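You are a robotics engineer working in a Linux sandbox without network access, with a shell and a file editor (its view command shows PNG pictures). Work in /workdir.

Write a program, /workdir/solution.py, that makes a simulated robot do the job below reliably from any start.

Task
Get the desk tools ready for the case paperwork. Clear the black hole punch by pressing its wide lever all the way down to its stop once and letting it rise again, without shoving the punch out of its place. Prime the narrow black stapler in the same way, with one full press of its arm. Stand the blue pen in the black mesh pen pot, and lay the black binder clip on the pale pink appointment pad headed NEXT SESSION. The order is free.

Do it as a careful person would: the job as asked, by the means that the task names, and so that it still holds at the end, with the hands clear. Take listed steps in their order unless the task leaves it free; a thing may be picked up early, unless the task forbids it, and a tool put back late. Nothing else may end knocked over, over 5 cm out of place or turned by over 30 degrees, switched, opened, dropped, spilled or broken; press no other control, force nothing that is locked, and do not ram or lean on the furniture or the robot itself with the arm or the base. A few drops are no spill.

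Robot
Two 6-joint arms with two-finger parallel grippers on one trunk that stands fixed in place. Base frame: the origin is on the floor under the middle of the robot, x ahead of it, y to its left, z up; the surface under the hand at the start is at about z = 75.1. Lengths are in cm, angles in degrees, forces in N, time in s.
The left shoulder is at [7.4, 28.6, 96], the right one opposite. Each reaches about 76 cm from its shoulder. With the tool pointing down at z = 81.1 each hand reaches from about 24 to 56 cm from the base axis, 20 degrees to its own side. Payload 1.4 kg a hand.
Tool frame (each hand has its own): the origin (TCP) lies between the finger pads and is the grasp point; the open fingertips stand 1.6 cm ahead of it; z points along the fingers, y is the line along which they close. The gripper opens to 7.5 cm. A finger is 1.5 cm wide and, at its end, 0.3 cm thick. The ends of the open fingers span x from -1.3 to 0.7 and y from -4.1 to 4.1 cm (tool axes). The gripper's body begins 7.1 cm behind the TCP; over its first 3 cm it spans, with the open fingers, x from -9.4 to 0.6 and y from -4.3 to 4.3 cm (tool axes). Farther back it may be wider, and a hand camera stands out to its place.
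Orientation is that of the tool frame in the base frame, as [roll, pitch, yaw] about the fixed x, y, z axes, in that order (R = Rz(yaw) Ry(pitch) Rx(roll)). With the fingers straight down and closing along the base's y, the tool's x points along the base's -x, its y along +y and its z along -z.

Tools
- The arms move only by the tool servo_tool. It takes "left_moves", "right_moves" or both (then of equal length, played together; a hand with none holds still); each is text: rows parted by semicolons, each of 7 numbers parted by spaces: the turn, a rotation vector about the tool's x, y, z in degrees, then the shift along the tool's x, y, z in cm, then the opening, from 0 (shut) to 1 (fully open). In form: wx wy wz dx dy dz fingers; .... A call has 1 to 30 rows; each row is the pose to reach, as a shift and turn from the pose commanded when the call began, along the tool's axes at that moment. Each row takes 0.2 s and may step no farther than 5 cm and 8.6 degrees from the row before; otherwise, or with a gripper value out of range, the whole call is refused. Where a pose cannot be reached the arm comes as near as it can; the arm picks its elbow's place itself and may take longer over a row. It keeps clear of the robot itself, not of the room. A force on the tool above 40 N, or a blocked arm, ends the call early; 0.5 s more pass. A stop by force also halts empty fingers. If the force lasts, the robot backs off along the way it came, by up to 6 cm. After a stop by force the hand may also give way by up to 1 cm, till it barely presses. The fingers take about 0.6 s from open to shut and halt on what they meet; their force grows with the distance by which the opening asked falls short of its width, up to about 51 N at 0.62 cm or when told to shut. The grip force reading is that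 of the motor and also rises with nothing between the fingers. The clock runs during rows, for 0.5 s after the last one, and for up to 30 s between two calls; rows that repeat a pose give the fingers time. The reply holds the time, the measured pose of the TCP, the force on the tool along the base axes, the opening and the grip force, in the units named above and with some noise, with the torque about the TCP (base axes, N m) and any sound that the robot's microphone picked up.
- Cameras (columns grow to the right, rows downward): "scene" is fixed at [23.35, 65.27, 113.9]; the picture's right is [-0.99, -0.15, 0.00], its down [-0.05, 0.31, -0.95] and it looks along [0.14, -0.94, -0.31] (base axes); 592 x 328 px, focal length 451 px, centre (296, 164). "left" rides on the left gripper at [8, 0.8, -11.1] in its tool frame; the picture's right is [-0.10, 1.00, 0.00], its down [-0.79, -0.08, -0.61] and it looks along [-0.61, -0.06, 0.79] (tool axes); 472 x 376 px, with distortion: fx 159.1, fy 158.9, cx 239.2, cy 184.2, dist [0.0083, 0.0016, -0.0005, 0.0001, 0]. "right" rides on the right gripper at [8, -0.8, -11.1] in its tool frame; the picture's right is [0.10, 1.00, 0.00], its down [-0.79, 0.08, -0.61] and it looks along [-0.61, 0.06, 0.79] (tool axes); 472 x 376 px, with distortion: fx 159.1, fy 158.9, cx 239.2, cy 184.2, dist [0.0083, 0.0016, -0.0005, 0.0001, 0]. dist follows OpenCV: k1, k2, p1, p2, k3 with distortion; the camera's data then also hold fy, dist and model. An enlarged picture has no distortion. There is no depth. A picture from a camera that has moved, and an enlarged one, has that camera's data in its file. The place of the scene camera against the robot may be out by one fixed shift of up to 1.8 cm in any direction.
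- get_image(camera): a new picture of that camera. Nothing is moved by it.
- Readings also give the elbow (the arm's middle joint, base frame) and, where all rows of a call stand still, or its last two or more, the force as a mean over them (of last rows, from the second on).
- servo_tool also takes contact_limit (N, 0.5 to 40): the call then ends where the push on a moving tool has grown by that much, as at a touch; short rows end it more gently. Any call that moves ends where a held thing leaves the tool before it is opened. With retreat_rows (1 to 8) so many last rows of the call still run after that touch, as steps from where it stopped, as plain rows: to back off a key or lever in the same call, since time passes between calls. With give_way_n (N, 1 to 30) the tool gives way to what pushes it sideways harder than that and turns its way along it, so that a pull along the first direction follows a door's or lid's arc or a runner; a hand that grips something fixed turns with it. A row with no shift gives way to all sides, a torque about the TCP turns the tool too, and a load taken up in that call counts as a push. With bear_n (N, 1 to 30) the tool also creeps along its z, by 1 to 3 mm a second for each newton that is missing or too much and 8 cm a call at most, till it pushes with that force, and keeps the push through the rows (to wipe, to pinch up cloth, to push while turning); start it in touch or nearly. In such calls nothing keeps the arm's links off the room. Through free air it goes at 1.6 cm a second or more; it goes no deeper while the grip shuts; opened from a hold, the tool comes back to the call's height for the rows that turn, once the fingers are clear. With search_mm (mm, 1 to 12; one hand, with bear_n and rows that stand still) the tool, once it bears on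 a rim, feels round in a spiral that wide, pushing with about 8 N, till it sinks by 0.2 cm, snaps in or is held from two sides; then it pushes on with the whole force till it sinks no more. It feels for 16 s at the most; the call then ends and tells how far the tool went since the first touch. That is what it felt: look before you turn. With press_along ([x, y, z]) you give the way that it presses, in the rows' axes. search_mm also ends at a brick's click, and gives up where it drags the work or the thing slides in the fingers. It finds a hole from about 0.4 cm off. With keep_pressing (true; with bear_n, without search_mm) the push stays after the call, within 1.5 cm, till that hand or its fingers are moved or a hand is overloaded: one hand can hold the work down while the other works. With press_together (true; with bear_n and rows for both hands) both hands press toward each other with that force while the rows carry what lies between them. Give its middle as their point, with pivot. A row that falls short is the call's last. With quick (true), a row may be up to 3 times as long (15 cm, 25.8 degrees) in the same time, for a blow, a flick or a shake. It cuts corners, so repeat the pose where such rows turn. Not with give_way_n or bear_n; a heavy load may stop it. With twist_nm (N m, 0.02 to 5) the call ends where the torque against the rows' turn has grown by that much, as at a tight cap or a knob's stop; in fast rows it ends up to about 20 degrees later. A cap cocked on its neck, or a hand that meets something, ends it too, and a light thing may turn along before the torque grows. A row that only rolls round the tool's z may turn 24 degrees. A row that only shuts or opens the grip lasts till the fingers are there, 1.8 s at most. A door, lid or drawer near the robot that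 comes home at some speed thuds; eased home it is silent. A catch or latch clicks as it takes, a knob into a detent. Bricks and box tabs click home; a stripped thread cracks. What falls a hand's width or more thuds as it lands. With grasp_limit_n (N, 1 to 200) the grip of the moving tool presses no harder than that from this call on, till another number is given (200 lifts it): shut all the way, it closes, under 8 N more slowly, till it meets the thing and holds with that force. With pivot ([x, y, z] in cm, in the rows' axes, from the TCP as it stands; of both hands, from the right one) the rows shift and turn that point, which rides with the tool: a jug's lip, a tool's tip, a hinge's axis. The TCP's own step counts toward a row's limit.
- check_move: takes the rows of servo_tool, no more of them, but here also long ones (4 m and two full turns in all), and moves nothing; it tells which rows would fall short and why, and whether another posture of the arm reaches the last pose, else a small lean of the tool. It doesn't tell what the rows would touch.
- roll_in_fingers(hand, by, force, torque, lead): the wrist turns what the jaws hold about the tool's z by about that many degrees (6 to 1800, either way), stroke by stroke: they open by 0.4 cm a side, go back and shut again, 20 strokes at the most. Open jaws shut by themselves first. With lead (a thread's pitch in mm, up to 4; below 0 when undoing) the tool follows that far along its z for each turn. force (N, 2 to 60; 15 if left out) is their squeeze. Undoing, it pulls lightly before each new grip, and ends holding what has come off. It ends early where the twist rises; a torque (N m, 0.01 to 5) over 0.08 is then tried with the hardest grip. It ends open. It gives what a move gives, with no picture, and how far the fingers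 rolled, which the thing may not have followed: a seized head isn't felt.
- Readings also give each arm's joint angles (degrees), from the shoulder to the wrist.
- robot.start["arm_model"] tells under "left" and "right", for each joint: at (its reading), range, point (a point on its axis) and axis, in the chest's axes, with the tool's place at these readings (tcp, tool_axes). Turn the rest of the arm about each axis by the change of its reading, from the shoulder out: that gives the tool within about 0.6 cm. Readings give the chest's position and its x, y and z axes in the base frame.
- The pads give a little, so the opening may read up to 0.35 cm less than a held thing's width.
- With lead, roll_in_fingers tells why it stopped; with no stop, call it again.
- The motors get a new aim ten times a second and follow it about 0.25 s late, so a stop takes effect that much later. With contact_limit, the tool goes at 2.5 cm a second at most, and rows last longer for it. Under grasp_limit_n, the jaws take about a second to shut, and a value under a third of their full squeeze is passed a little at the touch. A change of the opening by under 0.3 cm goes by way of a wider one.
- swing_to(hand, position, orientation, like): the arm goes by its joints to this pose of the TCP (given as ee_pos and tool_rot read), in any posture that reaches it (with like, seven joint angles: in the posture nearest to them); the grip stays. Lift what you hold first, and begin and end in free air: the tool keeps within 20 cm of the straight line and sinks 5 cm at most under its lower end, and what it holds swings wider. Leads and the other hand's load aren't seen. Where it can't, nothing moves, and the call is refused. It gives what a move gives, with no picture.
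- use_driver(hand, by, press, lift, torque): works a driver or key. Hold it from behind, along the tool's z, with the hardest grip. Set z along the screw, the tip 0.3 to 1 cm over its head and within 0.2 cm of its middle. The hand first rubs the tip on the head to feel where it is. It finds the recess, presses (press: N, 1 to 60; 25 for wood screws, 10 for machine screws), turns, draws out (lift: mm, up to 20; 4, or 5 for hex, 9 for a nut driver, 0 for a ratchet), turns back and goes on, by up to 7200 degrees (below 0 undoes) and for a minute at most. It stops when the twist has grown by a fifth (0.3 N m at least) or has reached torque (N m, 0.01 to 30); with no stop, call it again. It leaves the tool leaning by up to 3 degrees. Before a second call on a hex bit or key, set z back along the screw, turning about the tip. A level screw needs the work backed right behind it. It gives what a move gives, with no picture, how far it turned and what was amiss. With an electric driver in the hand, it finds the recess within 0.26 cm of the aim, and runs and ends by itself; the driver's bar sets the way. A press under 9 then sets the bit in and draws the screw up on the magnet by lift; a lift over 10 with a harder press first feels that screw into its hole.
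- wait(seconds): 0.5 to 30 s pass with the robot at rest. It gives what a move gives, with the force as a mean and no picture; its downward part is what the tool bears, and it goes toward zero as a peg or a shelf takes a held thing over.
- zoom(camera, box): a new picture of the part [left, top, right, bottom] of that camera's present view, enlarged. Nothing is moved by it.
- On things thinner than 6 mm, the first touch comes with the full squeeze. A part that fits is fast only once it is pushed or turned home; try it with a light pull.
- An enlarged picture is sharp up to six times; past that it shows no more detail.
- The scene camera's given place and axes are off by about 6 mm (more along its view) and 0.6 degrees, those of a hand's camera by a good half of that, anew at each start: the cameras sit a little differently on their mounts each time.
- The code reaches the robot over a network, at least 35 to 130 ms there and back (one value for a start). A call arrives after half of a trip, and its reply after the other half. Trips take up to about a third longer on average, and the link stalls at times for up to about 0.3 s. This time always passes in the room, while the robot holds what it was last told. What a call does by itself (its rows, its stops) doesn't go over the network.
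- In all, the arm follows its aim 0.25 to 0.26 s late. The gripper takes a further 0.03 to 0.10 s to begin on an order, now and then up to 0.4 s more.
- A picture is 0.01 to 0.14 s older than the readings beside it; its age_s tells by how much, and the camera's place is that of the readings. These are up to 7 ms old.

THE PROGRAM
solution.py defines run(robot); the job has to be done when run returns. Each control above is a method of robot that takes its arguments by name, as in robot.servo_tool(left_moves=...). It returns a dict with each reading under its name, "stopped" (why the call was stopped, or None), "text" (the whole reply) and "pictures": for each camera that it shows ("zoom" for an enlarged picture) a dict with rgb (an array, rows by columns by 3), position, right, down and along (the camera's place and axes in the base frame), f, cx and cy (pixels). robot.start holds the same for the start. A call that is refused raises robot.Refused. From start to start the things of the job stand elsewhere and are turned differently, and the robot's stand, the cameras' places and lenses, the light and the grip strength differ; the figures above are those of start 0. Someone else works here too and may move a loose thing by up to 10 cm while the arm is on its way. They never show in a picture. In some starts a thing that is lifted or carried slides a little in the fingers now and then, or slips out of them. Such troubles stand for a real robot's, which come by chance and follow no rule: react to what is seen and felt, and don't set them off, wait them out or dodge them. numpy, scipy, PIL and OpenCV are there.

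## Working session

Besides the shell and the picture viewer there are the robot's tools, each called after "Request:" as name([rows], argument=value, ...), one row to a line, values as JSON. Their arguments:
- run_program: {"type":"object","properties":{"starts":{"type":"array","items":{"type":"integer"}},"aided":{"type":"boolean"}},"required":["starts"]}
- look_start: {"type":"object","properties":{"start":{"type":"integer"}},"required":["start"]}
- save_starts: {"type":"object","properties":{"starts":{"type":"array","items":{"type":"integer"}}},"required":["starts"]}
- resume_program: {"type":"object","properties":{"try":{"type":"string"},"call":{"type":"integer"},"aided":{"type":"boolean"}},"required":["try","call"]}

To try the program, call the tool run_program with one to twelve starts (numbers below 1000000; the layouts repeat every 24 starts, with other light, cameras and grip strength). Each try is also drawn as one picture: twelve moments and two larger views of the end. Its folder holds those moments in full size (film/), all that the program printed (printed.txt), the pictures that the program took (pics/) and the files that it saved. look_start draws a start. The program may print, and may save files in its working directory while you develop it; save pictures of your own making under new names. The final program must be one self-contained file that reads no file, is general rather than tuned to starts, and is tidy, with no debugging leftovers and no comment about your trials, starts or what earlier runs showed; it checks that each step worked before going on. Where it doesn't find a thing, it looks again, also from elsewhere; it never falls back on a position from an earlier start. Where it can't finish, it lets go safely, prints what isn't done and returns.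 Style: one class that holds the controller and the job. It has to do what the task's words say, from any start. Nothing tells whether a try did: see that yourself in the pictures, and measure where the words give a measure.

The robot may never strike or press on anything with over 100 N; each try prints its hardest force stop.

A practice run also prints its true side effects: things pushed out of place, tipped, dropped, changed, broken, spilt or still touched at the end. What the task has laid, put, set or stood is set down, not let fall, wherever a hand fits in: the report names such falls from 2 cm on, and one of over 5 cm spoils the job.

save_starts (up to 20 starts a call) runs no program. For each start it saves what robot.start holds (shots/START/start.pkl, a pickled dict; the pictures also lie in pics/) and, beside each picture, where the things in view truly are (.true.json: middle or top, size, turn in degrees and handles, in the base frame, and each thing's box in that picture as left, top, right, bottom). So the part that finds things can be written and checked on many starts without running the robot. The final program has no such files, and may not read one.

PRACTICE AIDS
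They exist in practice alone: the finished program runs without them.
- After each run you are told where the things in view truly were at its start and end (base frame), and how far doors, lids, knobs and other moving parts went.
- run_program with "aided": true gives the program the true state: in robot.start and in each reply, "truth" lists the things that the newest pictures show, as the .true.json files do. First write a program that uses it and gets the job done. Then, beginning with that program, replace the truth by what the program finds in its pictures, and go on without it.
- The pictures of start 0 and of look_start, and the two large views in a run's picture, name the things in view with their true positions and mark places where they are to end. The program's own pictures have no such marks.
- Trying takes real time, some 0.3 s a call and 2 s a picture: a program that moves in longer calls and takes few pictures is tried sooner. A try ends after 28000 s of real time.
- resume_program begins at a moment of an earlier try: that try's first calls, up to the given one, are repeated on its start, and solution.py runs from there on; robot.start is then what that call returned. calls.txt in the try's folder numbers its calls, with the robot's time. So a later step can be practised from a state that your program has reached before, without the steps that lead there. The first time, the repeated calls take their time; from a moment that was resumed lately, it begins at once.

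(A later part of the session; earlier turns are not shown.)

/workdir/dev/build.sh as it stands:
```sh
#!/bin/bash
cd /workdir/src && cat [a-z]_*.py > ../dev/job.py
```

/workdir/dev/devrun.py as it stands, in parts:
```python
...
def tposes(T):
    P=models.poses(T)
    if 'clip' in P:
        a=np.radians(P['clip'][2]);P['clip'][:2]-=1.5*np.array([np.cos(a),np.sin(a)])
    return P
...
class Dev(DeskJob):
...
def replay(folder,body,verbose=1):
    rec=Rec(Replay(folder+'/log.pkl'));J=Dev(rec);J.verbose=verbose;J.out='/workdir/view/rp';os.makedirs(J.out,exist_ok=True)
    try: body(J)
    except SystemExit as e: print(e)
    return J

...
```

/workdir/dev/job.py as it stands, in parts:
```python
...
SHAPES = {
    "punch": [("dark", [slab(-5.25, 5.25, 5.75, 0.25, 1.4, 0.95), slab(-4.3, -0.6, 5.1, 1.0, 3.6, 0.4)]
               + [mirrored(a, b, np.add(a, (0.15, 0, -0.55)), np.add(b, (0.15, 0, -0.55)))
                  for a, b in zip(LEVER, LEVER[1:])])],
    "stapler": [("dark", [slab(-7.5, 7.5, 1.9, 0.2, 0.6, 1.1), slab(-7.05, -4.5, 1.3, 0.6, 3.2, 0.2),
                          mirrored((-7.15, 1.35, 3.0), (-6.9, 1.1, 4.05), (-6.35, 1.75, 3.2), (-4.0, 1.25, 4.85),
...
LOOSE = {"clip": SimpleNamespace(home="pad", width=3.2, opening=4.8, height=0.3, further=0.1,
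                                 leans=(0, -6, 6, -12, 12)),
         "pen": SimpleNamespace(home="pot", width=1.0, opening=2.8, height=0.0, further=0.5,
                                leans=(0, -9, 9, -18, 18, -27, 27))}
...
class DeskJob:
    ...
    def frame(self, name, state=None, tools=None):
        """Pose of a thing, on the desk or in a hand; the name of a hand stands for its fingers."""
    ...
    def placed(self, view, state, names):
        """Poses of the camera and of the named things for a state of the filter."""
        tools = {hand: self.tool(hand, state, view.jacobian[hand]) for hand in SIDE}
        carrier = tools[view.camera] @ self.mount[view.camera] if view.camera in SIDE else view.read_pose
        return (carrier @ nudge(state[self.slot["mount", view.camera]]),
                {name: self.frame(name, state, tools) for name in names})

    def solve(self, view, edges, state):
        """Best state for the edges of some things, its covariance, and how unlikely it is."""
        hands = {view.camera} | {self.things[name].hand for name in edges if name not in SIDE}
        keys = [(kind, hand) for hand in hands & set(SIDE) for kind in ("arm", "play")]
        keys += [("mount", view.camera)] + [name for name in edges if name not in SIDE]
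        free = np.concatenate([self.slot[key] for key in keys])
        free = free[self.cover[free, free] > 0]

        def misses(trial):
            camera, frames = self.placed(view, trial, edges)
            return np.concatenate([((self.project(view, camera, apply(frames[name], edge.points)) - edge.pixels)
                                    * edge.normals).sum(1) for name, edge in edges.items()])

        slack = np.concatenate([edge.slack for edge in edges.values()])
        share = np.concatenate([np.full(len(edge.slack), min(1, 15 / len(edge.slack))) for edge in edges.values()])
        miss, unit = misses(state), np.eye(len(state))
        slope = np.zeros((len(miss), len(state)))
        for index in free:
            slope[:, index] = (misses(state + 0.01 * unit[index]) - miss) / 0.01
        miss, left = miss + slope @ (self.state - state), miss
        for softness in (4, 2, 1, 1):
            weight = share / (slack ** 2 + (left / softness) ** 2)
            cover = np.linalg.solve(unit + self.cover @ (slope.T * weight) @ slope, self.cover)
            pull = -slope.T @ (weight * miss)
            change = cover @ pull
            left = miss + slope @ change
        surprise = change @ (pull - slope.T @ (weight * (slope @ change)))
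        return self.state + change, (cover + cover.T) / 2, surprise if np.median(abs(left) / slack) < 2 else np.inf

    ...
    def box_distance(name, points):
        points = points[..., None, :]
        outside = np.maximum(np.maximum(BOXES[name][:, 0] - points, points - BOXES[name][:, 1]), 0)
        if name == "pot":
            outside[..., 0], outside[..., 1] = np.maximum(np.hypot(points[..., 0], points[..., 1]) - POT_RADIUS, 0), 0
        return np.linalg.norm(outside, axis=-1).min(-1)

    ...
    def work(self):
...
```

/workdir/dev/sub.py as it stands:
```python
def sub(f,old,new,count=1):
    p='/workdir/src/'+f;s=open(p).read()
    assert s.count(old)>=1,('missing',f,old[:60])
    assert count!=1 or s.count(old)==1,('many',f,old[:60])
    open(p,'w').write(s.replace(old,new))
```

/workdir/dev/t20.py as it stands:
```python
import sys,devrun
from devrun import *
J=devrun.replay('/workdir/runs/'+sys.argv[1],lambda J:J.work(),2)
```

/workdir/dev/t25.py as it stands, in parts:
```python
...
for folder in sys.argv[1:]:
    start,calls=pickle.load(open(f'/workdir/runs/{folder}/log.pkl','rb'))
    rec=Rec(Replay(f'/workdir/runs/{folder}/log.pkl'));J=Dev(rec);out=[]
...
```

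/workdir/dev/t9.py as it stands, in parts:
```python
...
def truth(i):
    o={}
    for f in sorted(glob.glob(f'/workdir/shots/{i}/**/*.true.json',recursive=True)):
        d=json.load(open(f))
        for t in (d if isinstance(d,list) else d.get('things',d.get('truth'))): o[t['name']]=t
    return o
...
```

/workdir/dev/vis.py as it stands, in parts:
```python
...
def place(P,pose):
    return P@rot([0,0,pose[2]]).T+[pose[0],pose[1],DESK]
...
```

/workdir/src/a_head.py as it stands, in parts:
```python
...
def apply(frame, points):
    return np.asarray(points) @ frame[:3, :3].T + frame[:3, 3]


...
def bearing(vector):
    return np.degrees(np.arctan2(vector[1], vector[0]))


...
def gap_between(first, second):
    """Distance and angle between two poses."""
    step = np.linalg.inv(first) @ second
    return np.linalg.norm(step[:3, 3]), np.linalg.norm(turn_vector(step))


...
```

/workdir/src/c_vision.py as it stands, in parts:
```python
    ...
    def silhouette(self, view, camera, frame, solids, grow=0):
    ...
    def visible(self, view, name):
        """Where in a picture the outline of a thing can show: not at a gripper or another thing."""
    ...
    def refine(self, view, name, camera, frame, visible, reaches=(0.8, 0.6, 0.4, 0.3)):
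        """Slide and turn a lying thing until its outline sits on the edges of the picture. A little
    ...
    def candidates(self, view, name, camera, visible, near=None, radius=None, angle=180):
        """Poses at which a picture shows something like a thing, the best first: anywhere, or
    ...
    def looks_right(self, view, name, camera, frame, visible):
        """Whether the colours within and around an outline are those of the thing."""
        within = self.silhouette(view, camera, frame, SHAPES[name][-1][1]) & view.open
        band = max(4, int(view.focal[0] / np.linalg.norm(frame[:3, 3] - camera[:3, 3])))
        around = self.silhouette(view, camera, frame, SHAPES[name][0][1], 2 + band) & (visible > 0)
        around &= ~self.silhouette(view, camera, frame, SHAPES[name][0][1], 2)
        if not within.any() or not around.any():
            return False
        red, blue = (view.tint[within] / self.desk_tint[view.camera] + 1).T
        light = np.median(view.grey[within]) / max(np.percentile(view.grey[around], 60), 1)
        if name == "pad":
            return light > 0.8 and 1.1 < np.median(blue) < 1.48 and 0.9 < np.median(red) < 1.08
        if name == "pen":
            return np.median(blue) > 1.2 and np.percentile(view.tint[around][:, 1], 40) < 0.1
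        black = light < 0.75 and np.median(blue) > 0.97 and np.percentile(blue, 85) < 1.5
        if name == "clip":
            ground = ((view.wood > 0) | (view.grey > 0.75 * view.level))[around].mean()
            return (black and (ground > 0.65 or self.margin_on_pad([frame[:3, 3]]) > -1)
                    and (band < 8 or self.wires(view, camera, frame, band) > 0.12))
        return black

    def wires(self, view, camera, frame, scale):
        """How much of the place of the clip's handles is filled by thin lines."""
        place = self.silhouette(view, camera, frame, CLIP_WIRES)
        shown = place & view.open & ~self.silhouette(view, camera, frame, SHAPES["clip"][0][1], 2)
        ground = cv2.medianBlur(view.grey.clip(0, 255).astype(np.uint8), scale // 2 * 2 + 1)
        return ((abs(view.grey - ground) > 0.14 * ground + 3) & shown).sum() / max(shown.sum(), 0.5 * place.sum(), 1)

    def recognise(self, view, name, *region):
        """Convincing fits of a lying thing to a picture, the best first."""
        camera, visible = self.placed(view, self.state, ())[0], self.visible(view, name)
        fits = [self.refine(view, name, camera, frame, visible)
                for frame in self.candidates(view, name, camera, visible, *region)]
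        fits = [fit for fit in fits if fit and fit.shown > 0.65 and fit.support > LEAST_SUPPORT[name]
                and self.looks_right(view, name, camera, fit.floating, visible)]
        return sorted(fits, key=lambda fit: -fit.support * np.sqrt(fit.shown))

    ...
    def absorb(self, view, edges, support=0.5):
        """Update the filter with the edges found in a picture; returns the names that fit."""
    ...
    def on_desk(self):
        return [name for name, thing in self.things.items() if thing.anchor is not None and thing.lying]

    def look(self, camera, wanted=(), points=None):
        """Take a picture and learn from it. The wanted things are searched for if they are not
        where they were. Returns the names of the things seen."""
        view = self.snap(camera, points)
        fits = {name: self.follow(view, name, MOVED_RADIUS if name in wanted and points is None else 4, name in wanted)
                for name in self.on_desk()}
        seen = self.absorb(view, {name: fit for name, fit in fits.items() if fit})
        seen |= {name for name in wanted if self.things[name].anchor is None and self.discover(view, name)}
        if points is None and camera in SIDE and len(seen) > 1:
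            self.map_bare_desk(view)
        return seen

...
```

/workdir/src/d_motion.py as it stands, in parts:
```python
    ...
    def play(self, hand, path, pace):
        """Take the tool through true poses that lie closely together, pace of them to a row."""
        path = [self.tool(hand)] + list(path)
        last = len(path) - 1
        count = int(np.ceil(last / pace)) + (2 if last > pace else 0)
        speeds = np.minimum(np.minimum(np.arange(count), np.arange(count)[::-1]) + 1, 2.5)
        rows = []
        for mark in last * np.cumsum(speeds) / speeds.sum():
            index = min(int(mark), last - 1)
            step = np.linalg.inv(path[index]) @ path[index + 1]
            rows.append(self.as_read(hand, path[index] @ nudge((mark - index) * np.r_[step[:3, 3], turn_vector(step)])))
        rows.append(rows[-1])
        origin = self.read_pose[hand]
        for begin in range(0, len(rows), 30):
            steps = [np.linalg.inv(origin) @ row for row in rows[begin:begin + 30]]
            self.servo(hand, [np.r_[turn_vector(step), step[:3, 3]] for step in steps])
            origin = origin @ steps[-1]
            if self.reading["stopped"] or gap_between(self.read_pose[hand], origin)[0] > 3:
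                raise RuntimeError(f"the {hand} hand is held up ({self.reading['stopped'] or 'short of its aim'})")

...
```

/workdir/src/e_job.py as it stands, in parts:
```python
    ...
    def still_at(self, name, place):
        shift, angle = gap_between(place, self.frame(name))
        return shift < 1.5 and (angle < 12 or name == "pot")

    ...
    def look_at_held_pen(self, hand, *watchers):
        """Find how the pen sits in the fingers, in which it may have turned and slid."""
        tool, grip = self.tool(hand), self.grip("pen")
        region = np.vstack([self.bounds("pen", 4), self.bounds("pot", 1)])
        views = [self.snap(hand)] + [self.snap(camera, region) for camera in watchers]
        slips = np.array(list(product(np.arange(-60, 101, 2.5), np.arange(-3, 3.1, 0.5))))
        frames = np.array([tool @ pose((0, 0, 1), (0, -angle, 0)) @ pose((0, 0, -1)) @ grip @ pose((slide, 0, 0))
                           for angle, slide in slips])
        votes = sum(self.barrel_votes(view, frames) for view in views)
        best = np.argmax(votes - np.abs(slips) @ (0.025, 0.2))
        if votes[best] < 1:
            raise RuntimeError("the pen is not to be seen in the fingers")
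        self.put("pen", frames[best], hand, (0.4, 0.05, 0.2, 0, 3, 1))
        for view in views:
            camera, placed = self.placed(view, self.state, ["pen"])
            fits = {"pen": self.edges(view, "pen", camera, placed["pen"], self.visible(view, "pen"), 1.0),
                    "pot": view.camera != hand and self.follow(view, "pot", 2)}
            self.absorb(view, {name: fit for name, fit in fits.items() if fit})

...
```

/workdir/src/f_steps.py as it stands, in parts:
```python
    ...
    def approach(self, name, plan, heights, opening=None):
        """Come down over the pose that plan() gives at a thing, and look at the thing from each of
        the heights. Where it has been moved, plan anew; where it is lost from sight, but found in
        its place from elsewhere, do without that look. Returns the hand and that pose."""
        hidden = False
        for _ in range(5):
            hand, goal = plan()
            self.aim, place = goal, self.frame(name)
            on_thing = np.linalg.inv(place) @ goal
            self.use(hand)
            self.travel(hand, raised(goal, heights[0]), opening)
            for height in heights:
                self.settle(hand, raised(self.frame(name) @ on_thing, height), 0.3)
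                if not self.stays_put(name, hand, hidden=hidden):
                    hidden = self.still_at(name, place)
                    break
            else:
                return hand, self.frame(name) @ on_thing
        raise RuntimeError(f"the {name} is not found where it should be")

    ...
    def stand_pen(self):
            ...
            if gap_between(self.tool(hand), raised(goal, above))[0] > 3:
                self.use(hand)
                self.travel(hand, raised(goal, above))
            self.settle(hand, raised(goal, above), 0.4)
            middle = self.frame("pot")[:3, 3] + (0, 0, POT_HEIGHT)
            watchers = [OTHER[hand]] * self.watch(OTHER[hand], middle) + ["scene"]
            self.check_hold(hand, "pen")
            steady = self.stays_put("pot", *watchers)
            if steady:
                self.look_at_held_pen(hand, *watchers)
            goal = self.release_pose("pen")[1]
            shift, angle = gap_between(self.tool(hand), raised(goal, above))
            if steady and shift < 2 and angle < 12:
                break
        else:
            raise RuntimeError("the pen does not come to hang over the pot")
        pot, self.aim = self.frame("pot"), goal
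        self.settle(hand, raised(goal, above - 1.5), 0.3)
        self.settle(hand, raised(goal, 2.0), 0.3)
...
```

View /workdir/view/a.png

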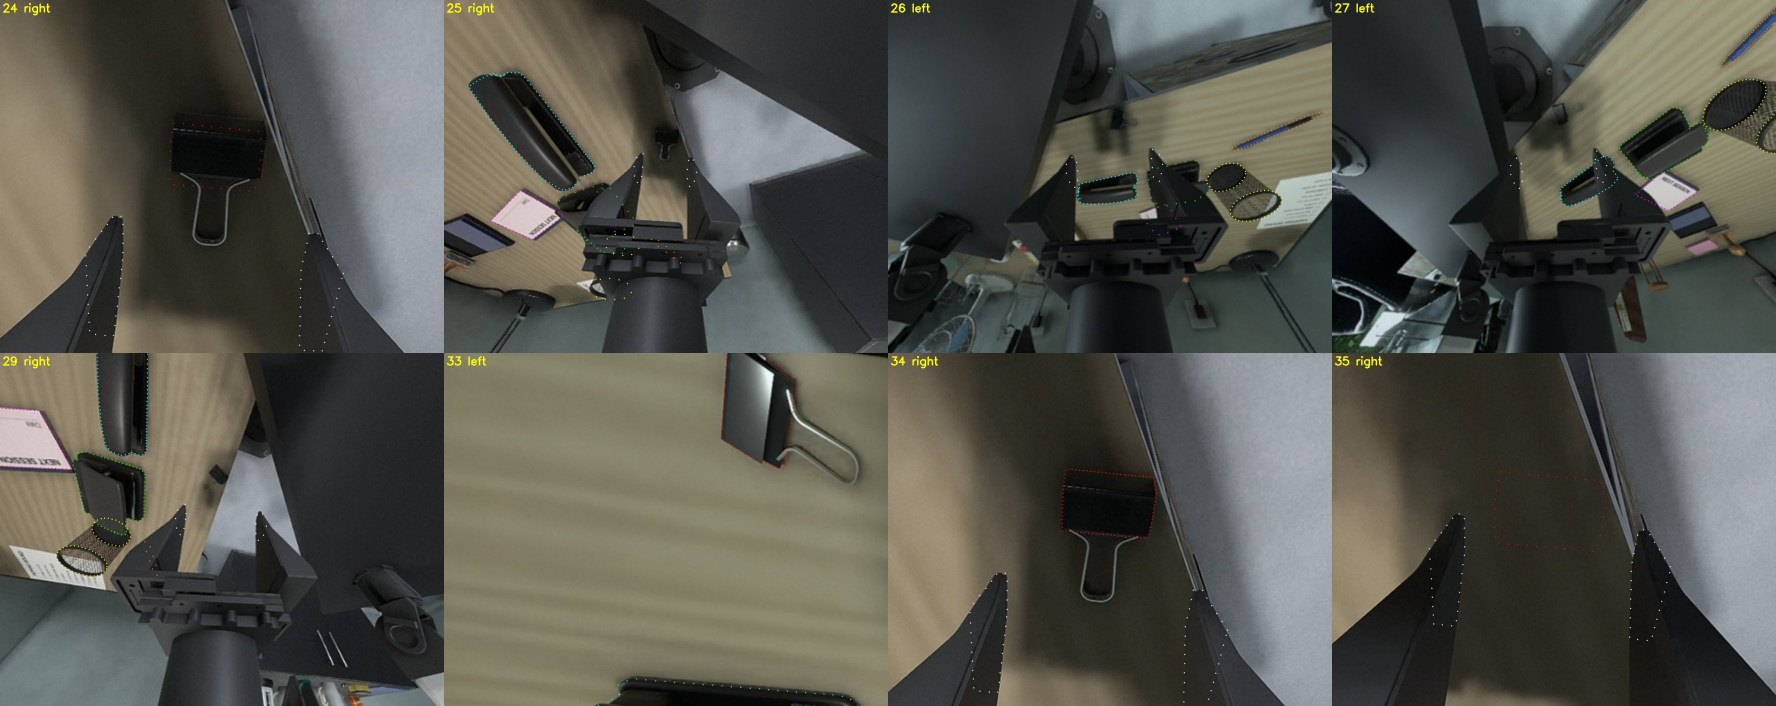

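```bash
cd /workdir/dev && cat t25.py; cat > t27.py <<'EOF'
# replay to a call, then tell what follow/recognise see there
import sys,devrun
from devrun import *
folder,name=sys.argv[1:3];stops=[int(a) for a in sys.argv[3:]]
orig=Dev.develop
def develop(s,camera,picture):
    v=orig(s,camera,picture)
    if len(s.robot.log) in stops:
        print('== call',len(s.robot.log),camera,'level',v.level)
        cam=s.placed(v,s.state,())[0];vis=s.visible(v,name);P=tposes(list(s.robot.truth.values()))[name]
        def show(tag,f):
            if not f: print(tag,None);return
            within=s.silhouette(v,cam,f.floating,SHAPES[name][-1][1])&v.open
            band=max(4,int(v.focal[0]/np.linalg.norm(f.frame[:3,3]-cam[:3,3])))
            around=s.silhouette(v,cam,f.floating,SHAPES[name][0][1],2+band)&(vis>0)&~s.silhouette(v,cam,f.floating,SHAPES[name][0][1],2)
            red,blue=(v.tint[within]/s.desk_tint[camera]+1).T
            print(tag,f.frame[:2,3]-P[:2],round(bearing(f.frame[:3,0])-P[2]),'sup %.2f shown %.2f'%(f.support,f.shown),s.looks_right(v,name,cam,f.floating,vis),'in',np.median(v.grey[within]).round(),'around',np.percentile(v.grey[around],[10,35,60]).round(),'blue',np.percentile(blue,[50,85]),'ground %.2f'%((v.wood>0)|(v.grey>.75*v.level))[around].mean(),'tint',np.median(v.tint[around],axis=0),'wires %.2f'%s.wires(v,cam,f.floating,band),band,
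              'surprise',s.solve(v,{name:f},s.state)[2] if s.things[name].anchor is not None else '')
        if s.things[name].anchor is not None:
            for r in ((),[(0.35,.3,.3)]): show('here',s.refine(v,name,cam,s.frame(name),vis,*r))
        for c in s.candidates(v,name,cam,vis,*((s.frame(name),4,90) if s.things[name].anchor is not None else ())): show('cand',s.refine(v,name,cam,c,vis))
        if len(s.robot.log)==stops[-1]: raise SystemExit
    return v
Dev.develop=develop
import io,contextlib
class F:
    on=False
    def write(s,t):
        if t.startswith(('==','here','cand')): s.on=True
        if s.on: sys.__stdout__.write(t)
        if t.endswith('\n'): s.on=False
    def flush(s): pass
sys.stdout=F()
devrun.replay('/workdir/runs/'+folder,lambda J:J.work(),0)
EOF
OMP_NUM_THREADS=1 python3 t27.py 015_start114 clip 71 72 75 84 | awk '{ if ($1=="cand" && $0 ~ /None/) next; print}' | cut -c1-230
```

```text
import sys,devrun,glob
from devrun import *
name='clip';T=[];F=[];tiles=[]
for folder in sys.argv[1:]:
    start,calls=pickle.load(open(f'/workdir/runs/{folder}/log.pkl','rb'))
    rec=Rec(Replay(f'/workdir/runs/{folder}/log.pkl'));J=Dev(rec);out=[]
    for i,(n,k,rep) in enumerate(calls[:90]):
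        rec.note(rep)
        if n=='servo_tool': J.take_reading(rep)
        elif i>0:
            v=J.develop(k['camera'],list(rep['pictures'].values())[0])
            P=tposes(list(rec.truth.values()))
            if n!='zoom': continue
            cam=J.placed(v,J.state,())[0];done=[]
            for f in J.recognise(v,name):
                if any(np.linalg.norm(f.frame[:3,3]-d)<2 for d in done): continue
                done.append(f.frame[:3,3])
                frame=f.floating
                band=max(4,int(v.focal[0]/np.linalg.norm(frame[:3,3]-cam[:3,3])))
                around=J.silhouette(v,cam,frame,SHAPES[name][0][1],2+band)&v.open&~J.silhouette(v,cam,frame,SHAPES[name][0][1],2)
                within=J.silhouette(v,cam,frame,SHAPES[name][0][1])
                g=((v.wood>0)|(v.grey>0.75*v.level))[around].mean()
                dark=(v.grey[around]<1.5*np.median(v.grey[within])).mean()
                err=np.linalg.norm(f.frame[:2,3]-P[name][:2])
                t=f'{f.support:.2f} g{g:.2f} d{dark:.2f} w{J.wires(v,cam,frame,band):.2f}'
                (T if err<5 else F).append(t)
                if err>=5:
                    c=J.project(v,cam,frame[:3,3][None])[0];im=v.rgb[:,:,::-1].copy()
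                    for p in J.project(v,cam,apply(frame,f.points)): cv2.circle(im,(int(p[0]),int(p[1])),0,(0,0,255),-1)
                    im=cv2.getRectSubPix(im,(180,150),tuple(map(float,c)));cv2.putText(im,t,(0,12),0,0.4,(0,255,255),1);tiles.append(im)
print('true',*T,sep=' | ');print('false',*F,sep=' | ')
tiles=tiles[:35];tiles+=[tiles[0]*0]*(-len(tiles)%7)
cv2.imwrite('/workdir/view/a.png',np.vstack([np.hstack(tiles[i:i+7]) for i in range(0,len(tiles),7)]))
== call 71 right level 103.191864
here [0.15 0.15] 12 sup 0.60 shown 1.00 False in 17.0 around [31. 40. 47.] blue [1.33 1.37] ground 0.49 tint [-0.04  0.05] wires 0.12 27 surprise 1.3615876758658076
here [0.52 0.2 ] 3 sup 0.53 shown 1.00 False in 17.0 around [28. 39. 47.] blue [1.33 1.37] ground 0.51 tint [-0.04  0.04] wires 0.20 27 surprise 0.2280305870801969
cand [-0.13 -0.01] 0 sup 0.85 shown 1.00 False in 17.0 around [33. 40. 47.] blue [1.32 1.37] ground 0.51 tint [-0.04  0.05] wires 0.26 27 surprise 0.4363702545172137
cand [ 0.15 -0.22] -32 sup 0.39 shown 1.00 False in 17.0 around [31. 40. 46.] blue [1.32 1.37] ground 0.52 tint [-0.04  0.04] wires 0.04 27 surprise 3.7447618707135897
cand [-0.1   0.52] 23 sup 0.53 shown 1.00 False in 19.0 around [30. 39. 49.] blue [1.32 1.37] ground 0.49 tint [-0.04  0.05] wires 0.03 27 surprise 6.770259038754959
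== call 72 right level 136.9481
cand [-0.14 -0.01] -3 sup 0.81 shown 1.00 False in 18.0 around [36. 44. 51.] blue [1.24 1.34] ground 0.09 tint [-0.04  0.05] wires 0.28 6 surprise 
cand [-0.26 -0.04] -184 sup 0.85 shown 1.00 False in 19.0 around [37. 44. 51.] blue [1.23 1.34] ground 0.09 tint [-0.04  0.05] wires 0.05 6 surprise 
cand [ 44.19 -31.98] 107 sup 0.74 shown 1.00 False in 38.0 around [38. 66. 97.] blue [1.31 1.38] ground 0.22 tint [-0.04  0.17] wires 0.00 4 surprise 
cand [0.04 0.6 ] 27 sup 0.77 shown 1.00 False in 18.0 around [27. 41. 49.] blue [1.26 1.34] ground 0.03 tint [-0.04  0.06] wires 0.01 6 surprise 
cand [ 45.15 -32.  ] -43 sup 0.65 shown 1.00 False in 38.0 around [38. 68. 97.] blue [1.31 1.4 ] ground 0.25 tint [-0.04  0.19] wires 0.04 4 surprise 
cand [ 44.35 -31.87] 116 sup 0.74 shown 1.00 False in 38.0 around [38. 68. 98.] blue [1.31 1.38] ground 0.23 tint [-0.04  0.19] wires 0.00 4 surprise 
cand [ 32.72 -30.91] 4 sup 0.57 shown 1.00 False in 46.0 around [ 43.  96. 125.] blue [1.35 1.64] ground 0.54 tint [0. 0.] wires 0.01 4 surprise 
cand [ 47.69 -35.03] 135 sup 0.72 shown 0.96 False in 53.0 around [36. 39. 85.] blue [1.18 1.24] ground 0.29 tint [-0.01  0.08] wires 0.00 4 surprise 
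cand [ 42.04 -35.42] -69 sup 0.60 shown 0.69 False in 38.0 around [37. 57. 95.] blue [1.34 1.41] ground 0.08 tint [-0.06  0.37] wires 0.00 4 surprise 
== call 75 left level 138.4416
cand [ 0.33 -0.24] 0 sup 1.00 shown 1.00 False in 21.0 around [44. 52. 60.] blue [1.22 1.33] ground 0.47 tint [-0.02  0.04] wires 0.00 5 surprise 
cand [ 0.37 -0.21] -182 sup 0.96 shown 1.00 False in 21.0 around [44. 52. 60.] blue [1.22 1.33] ground 0.48 tint [-0.02  0.04] wires 0.02 5 surprise 
cand [ 0.78 -0.17] -150 sup 0.73 shown 1.00 False in 20.0 around [40. 55. 64.] blue [1.21 1.33] ground 0.57 tint [-0.02  0.04] wires 0.00 5 surprise 
cand [ 17.6 -27.7] -63 sup 0.67 shown 1.00 False in 24.0 around [ 21.  41. 123.] blue [1.3  1.38] ground 0.62 tint [-0.    0.01] wires 0.00 4 surprise 
cand [ 17.53 -27.61] -83 sup 0.67 shown 1.00 False in 25.0 around [ 21.  24. 122.] blue [1.3  1.37] ground 0.59 tint [-0.    0.01] wires 0.00 4 surprise 
cand [ 16.98 -27.49] 113 sup 0.73 shown 1.00 True in 29.0 around [ 21.  98. 123.] blue [1.24 1.37] ground 0.67 tint [-0. -0.] wires 0.00 4 surprise 
== call 84 right level 145.22589
cand [-0.05 -0.02] -179 sup 0.96 shown 1.00 True in 36.0 around [ 79.  93. 118.] blue [1.21 1.29] ground 0.96 tint [-0.01  0.04] wires 0.00 5 surprise 
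cand [-0.04 -0.  ] 1 sup 1.00 shown 1.00 True in 36.0 around [ 79.  92. 116.] blue [1.22 1.29] ground 0.96 tint [-0.01  0.04] wires 0.00 5 surprise 
cand [-8.48 -3.39] -152 sup 0.71 shown 1.00 False in 22.0 around [27. 39. 47.] blue [1.24 1.28] ground 0.30 tint [-0.04  0.14] wires 0.00 5 surprise 
cand [-8.55 -3.44] 23 sup 0.68 shown 1.00 False in 22.0 around [27. 39. 47.] blue [1.24 1.28] ground 0.29 tint [-0.04  0.14] wires 0.00 5 surprise 
cand [-0.05  0.  ] 2 sup 1.00 shown 1.00 True in 36.0 around [ 79.  93. 119.] blue [1.21 1.29] ground 0.96 tint [-0.01  0.04] wires 0.00 5 surprise 
cand [-8.78 -3.95] -19 sup 0.59 shown 1.00 False in 22.0 around [35. 39. 44.] blue [1.24 1.28] ground 0.27 tint [-0.03  0.1 ] wires 0.00 5 surprise 
```

```bash
cd /workdir && cat > /tmp/e4.py <<'EOF'
import sys;sys.path.insert(0,'/workdir/dev')
from sub import sub
sub('c_vision.py','''            ground = ((view.wood > 0) | (view.grey > 0.75 * view.level))[around].mean()
''','''            shaded_wood = (abs(view.tint) < (0.075, 0.11)).all(2) & (view.grey > 1.3 * np.median(view.grey[within]))
            ground = (shaded_wood | (view.grey > 0.75 * view.level))[around].mean()
''')
sub('d_motion.py','gap_between(self.read_pose[hand], origin)[0] > 3:','gap_between(self.read_pose[hand], origin)[0] > 4.5:')
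sub('f_steps.py','''        hidden = False
''','''        lost_at = None
''')
sub('f_steps.py','''hidden=hidden):
                    hidden = self.still_at(name, place)
''','''hidden=height == lost_at):
                    lost_at = height if self.still_at(name, place) else None
''')
sub('e_job.py','''        """Find how the pen sits in the fingers, in which it may have turned and slid."""''','''        """Find how the pen sits in the fingers, in which it may have turned and slid; tells whether
        its barrel could be seen."""''')
sub('e_job.py','''            raise RuntimeError("the pen is not to be seen in the fingers")
''','''            return False
''')
sub('e_job.py','''            self.absorb(view, {name: fit for name, fit in fits.items() if fit})

''','''            self.absorb(view, {name: fit for name, fit in fits.items() if fit})
        return True

''')
sub('f_steps.py','''            if steady:
                self.look_at_held_pen(hand, *watchers)
''','''            if steady and not self.look_at_held_pen(hand, *watchers):
                self.things["pen"].direct = False
                raise RuntimeError("the pen is not to be seen in the fingers")
''')
EOF
python3 /tmp/e4.py; bash dev/build.sh; cd dev; sed -i "s/calls\[:90\]/calls[:110]/; s/g=((v.wood>0)|(v.grey>0.75\*v.level))\[around\].mean()/g=(((abs(v.tint)<(.075,.11)).all(2)\&(v.grey>1.3*np.median(v.grey[within])))|(v.grey>0.75*v.level))[around].mean()/" t25.py; time OMP_NUM_THREADS=1 python3 t25.py 012_start48 012_start50 013_start76 013_start80 013_start85 015_start114 015_start108 015_start112 | cut -c1-2500
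```

```text
true | 0.98 g0.99 d0.02 w0.12 | 0.92 g1.00 d0.01 w0.28 | 0.97 g1.00 d0.01 w0.16 | 1.00 g0.93 d0.11 w0.31 | 1.00 g0.90 d0.14 w0.29 | 0.95 g1.00 d0.01 w0.21 | 0.93 g1.00 d0.01 w0.21 | 0.98 g1.00 d0.01 w0.18 | 0.98 g1.00 d0.01 w0.16 | 0.98 g1.00 d0.00 w0.20 | 0.96 g1.00 d0.00 w0.14 | 0.98 g1.00 d0.00 w0.21 | 0.84 g0.75 d0.40 w0.24 | 0.98 g0.90 d0.13 w0.19 | 0.99 g0.95 d0.06 w0.19 | 0.97 g0.96 d0.06 w0.17 | 1.00 g1.00 d0.00 w0.21 | 1.00 g0.98 d0.02 w0.21 | 0.94 g0.98 d0.06 w0.13 | 0.95 g1.00 d0.00 w0.17 | 0.99 g0.98 d0.09 w0.15 | 0.78 g0.94 d0.17 w0.16 | 0.97 g0.81 d0.18 w0.13 | 0.86 g0.88 d0.00 w0.26 | 0.88 g0.91 d0.00 w0.24 | 0.94 g1.00 d0.03 w0.15 | 0.96 g0.99 d0.04 w0.13 | 0.96 g1.00 d0.03 w0.17 | 0.75 g0.82 d0.04 w0.29 | 0.94 g0.78 d0.29 w0.31 | 0.98 g0.77 d0.27 w0.21 | 0.98 g0.79 d0.27 w0.26 | 0.76 g0.75 d0.38 w0.21 | 0.93 g0.89 d0.15 w0.29 | 0.96 g0.77 d0.00 w0.15 | 0.99 g0.96 d0.07 w0.25 | 0.97 g0.94 d0.07 w0.18 | 0.98 g0.80 d0.22 w0.36 | 1.00 g1.00 d0.00 w0.20 | 0.90 g0.99 d0.05 w0.14
false | 0.84 g0.80 d0.08 w0.13 | 0.91 g0.88 d0.05 w0.44 | 0.74 g0.72 d0.38 w0.44 | 0.78 g0.69 d0.43 w0.20 | 0.96 g0.90 d0.62 w0.40 | 0.81 g0.71 d0.41 w0.14 | 0.75 g0.71 d0.43 w0.15 | 0.74 g0.67 d0.33 w0.19 | 0.80 g0.72 d0.40 w0.41 | 0.74 g0.74 d0.46 w0.09 | 0.73 g0.68 d0.52 w0.11 | 0.80 g0.69 d0.41 w0.28 | 0.80 g0.70 d0.40 w0.26 | 0.71 g0.67 d0.31 w0.25 | 0.74 g0.69 d0.13 w0.17 | 0.70 g0.69 d0.17 w0.25 | 0.76 g0.77 d0.23 w0.20 | 0.76 g0.74 d0.16 w0.14 | 0.92 g0.68 d0.13 w0.12 | 0.75 g0.68 d0.30 w0.22 | 0.78 g0.67 d0.21 w0.30 | 0.73 g0.73 d0.17 w0.24 | 0.83 g0.86 d0.03 w0.22 | 0.79 g0.67 d0.22 w0.00 | 0.72 g0.66 d0.20 w0.27 | 0.78 g0.70 d0.30 w0.16
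real	0m48.321s
user	0m47.649s
sys	0m0.431s
```

View /workdir/view/a.png

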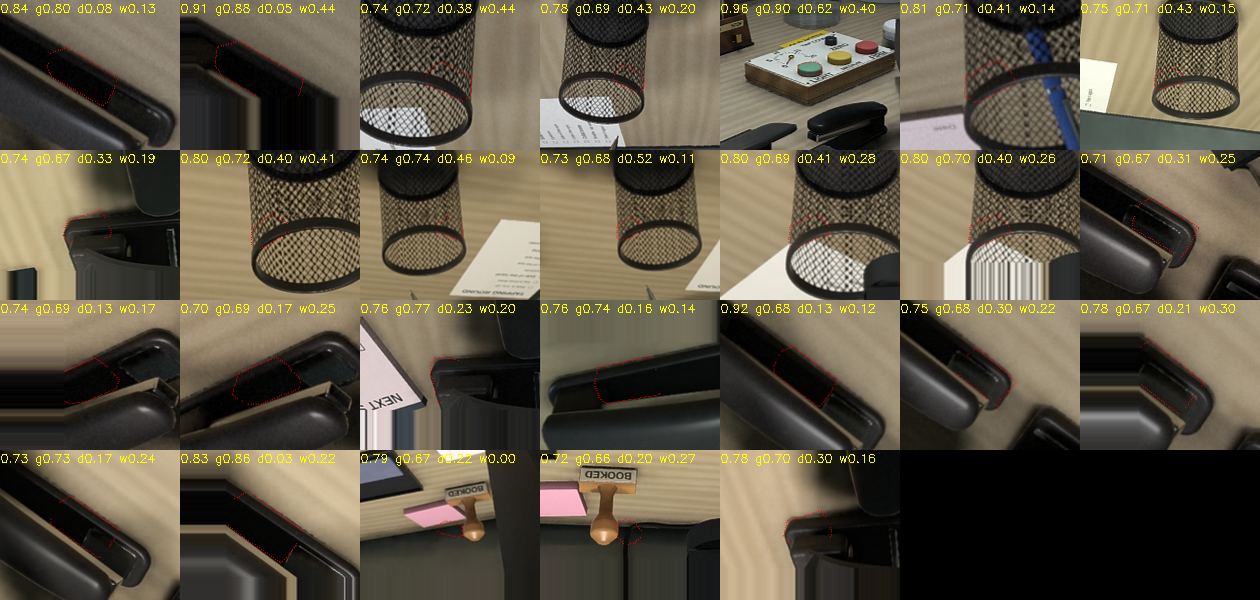

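```bash
cd /workdir && cat > /tmp/e5.py <<'EOF'
import sys;sys.path.insert(0,'/workdir/dev')
from sub import sub
sub('c_vision.py','(ground > 0.65 or','(ground > 0.7 or')
sub('c_vision.py','''    def recognise(self, view, name, *region):''','''    def has_room(self, name, frame):
        """Whether no other upright thing is known to stand at a place."""
        return all(self.box_distance(other, apply(np.linalg.inv(self.frame(other)), frame[:3, 3])) > 0.5
                   for other in self.on_desk() if other not in (name, "pad", *LOOSE))

    def recognise(self, view, name, *region):''')
sub('c_vision.py','''                and self.looks_right(view, name, camera, fit.floating, visible)]''','''                and self.has_room(name, fit.frame) and self.looks_right(view, name, camera, fit.floating, visible)]''')
EOF
python3 /tmp/e5.py; bash dev/build.sh; cd dev; OMP_NUM_THREADS=1 python3 t27.py 015_start114 clip 71 | cut -c1-200; OMP_NUM_THREADS=1 python3 t20.py 015_start113 | tail -3
```

```text
== call 71 right level 103.191864
here [0.15 0.15] 12 sup 0.60 shown 1.00 False in 17.0 around [31. 40. 47.] blue [1.33 1.37] ground 0.49 tint [-0.04  0.05] wires 0.12 27 surprise 1.3615876758658076
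here [0.52 0.2 ] 3 sup 0.53 shown 1.00 True in 17.0 around [28. 39. 47.] blue [1.33 1.37] ground 0.51 tint [-0.04  0.04] wires 0.20 27 surprise 0.2280305870801969
cand [-0.13 -0.01] 0 sup 0.85 shown 1.00 True in 17.0 around [33. 40. 47.] blue [1.32 1.37] ground 0.51 tint [-0.04  0.05] wires 0.26 27 surprise 0.4363702545172137
cand [ 0.15 -0.22] -32 sup 0.39 shown 1.00 False in 17.0 around [31. 40. 46.] blue [1.32 1.37] ground 0.52 tint [-0.04  0.04] wires 0.04 27 surprise 3.7447618707135897
cand [-0.1   0.52] 23 sup 0.53 shown 1.00 False in 19.0 around [30. 39. 49.] blue [1.32 1.37] ground 0.49 tint [-0.04  0.05] wires 0.03 27 surprise 6.770259038754959
  pic37 c128 right f566: pad 0.93 [-0.3 0.5 0] | clip 0.95 [-0.7 0.3 1]
  pic38 c129 right f637: pad 0.94 [-0.3 0.5 0] | clip 0.96 [-0.7 0.3 1]
   c130 t217.7 right n20 at [ 27.16 -40.72  99.18] read [27.15, -40.91, 99.0] F [3.2, -0.5, 1.0] gap 7.49 
```

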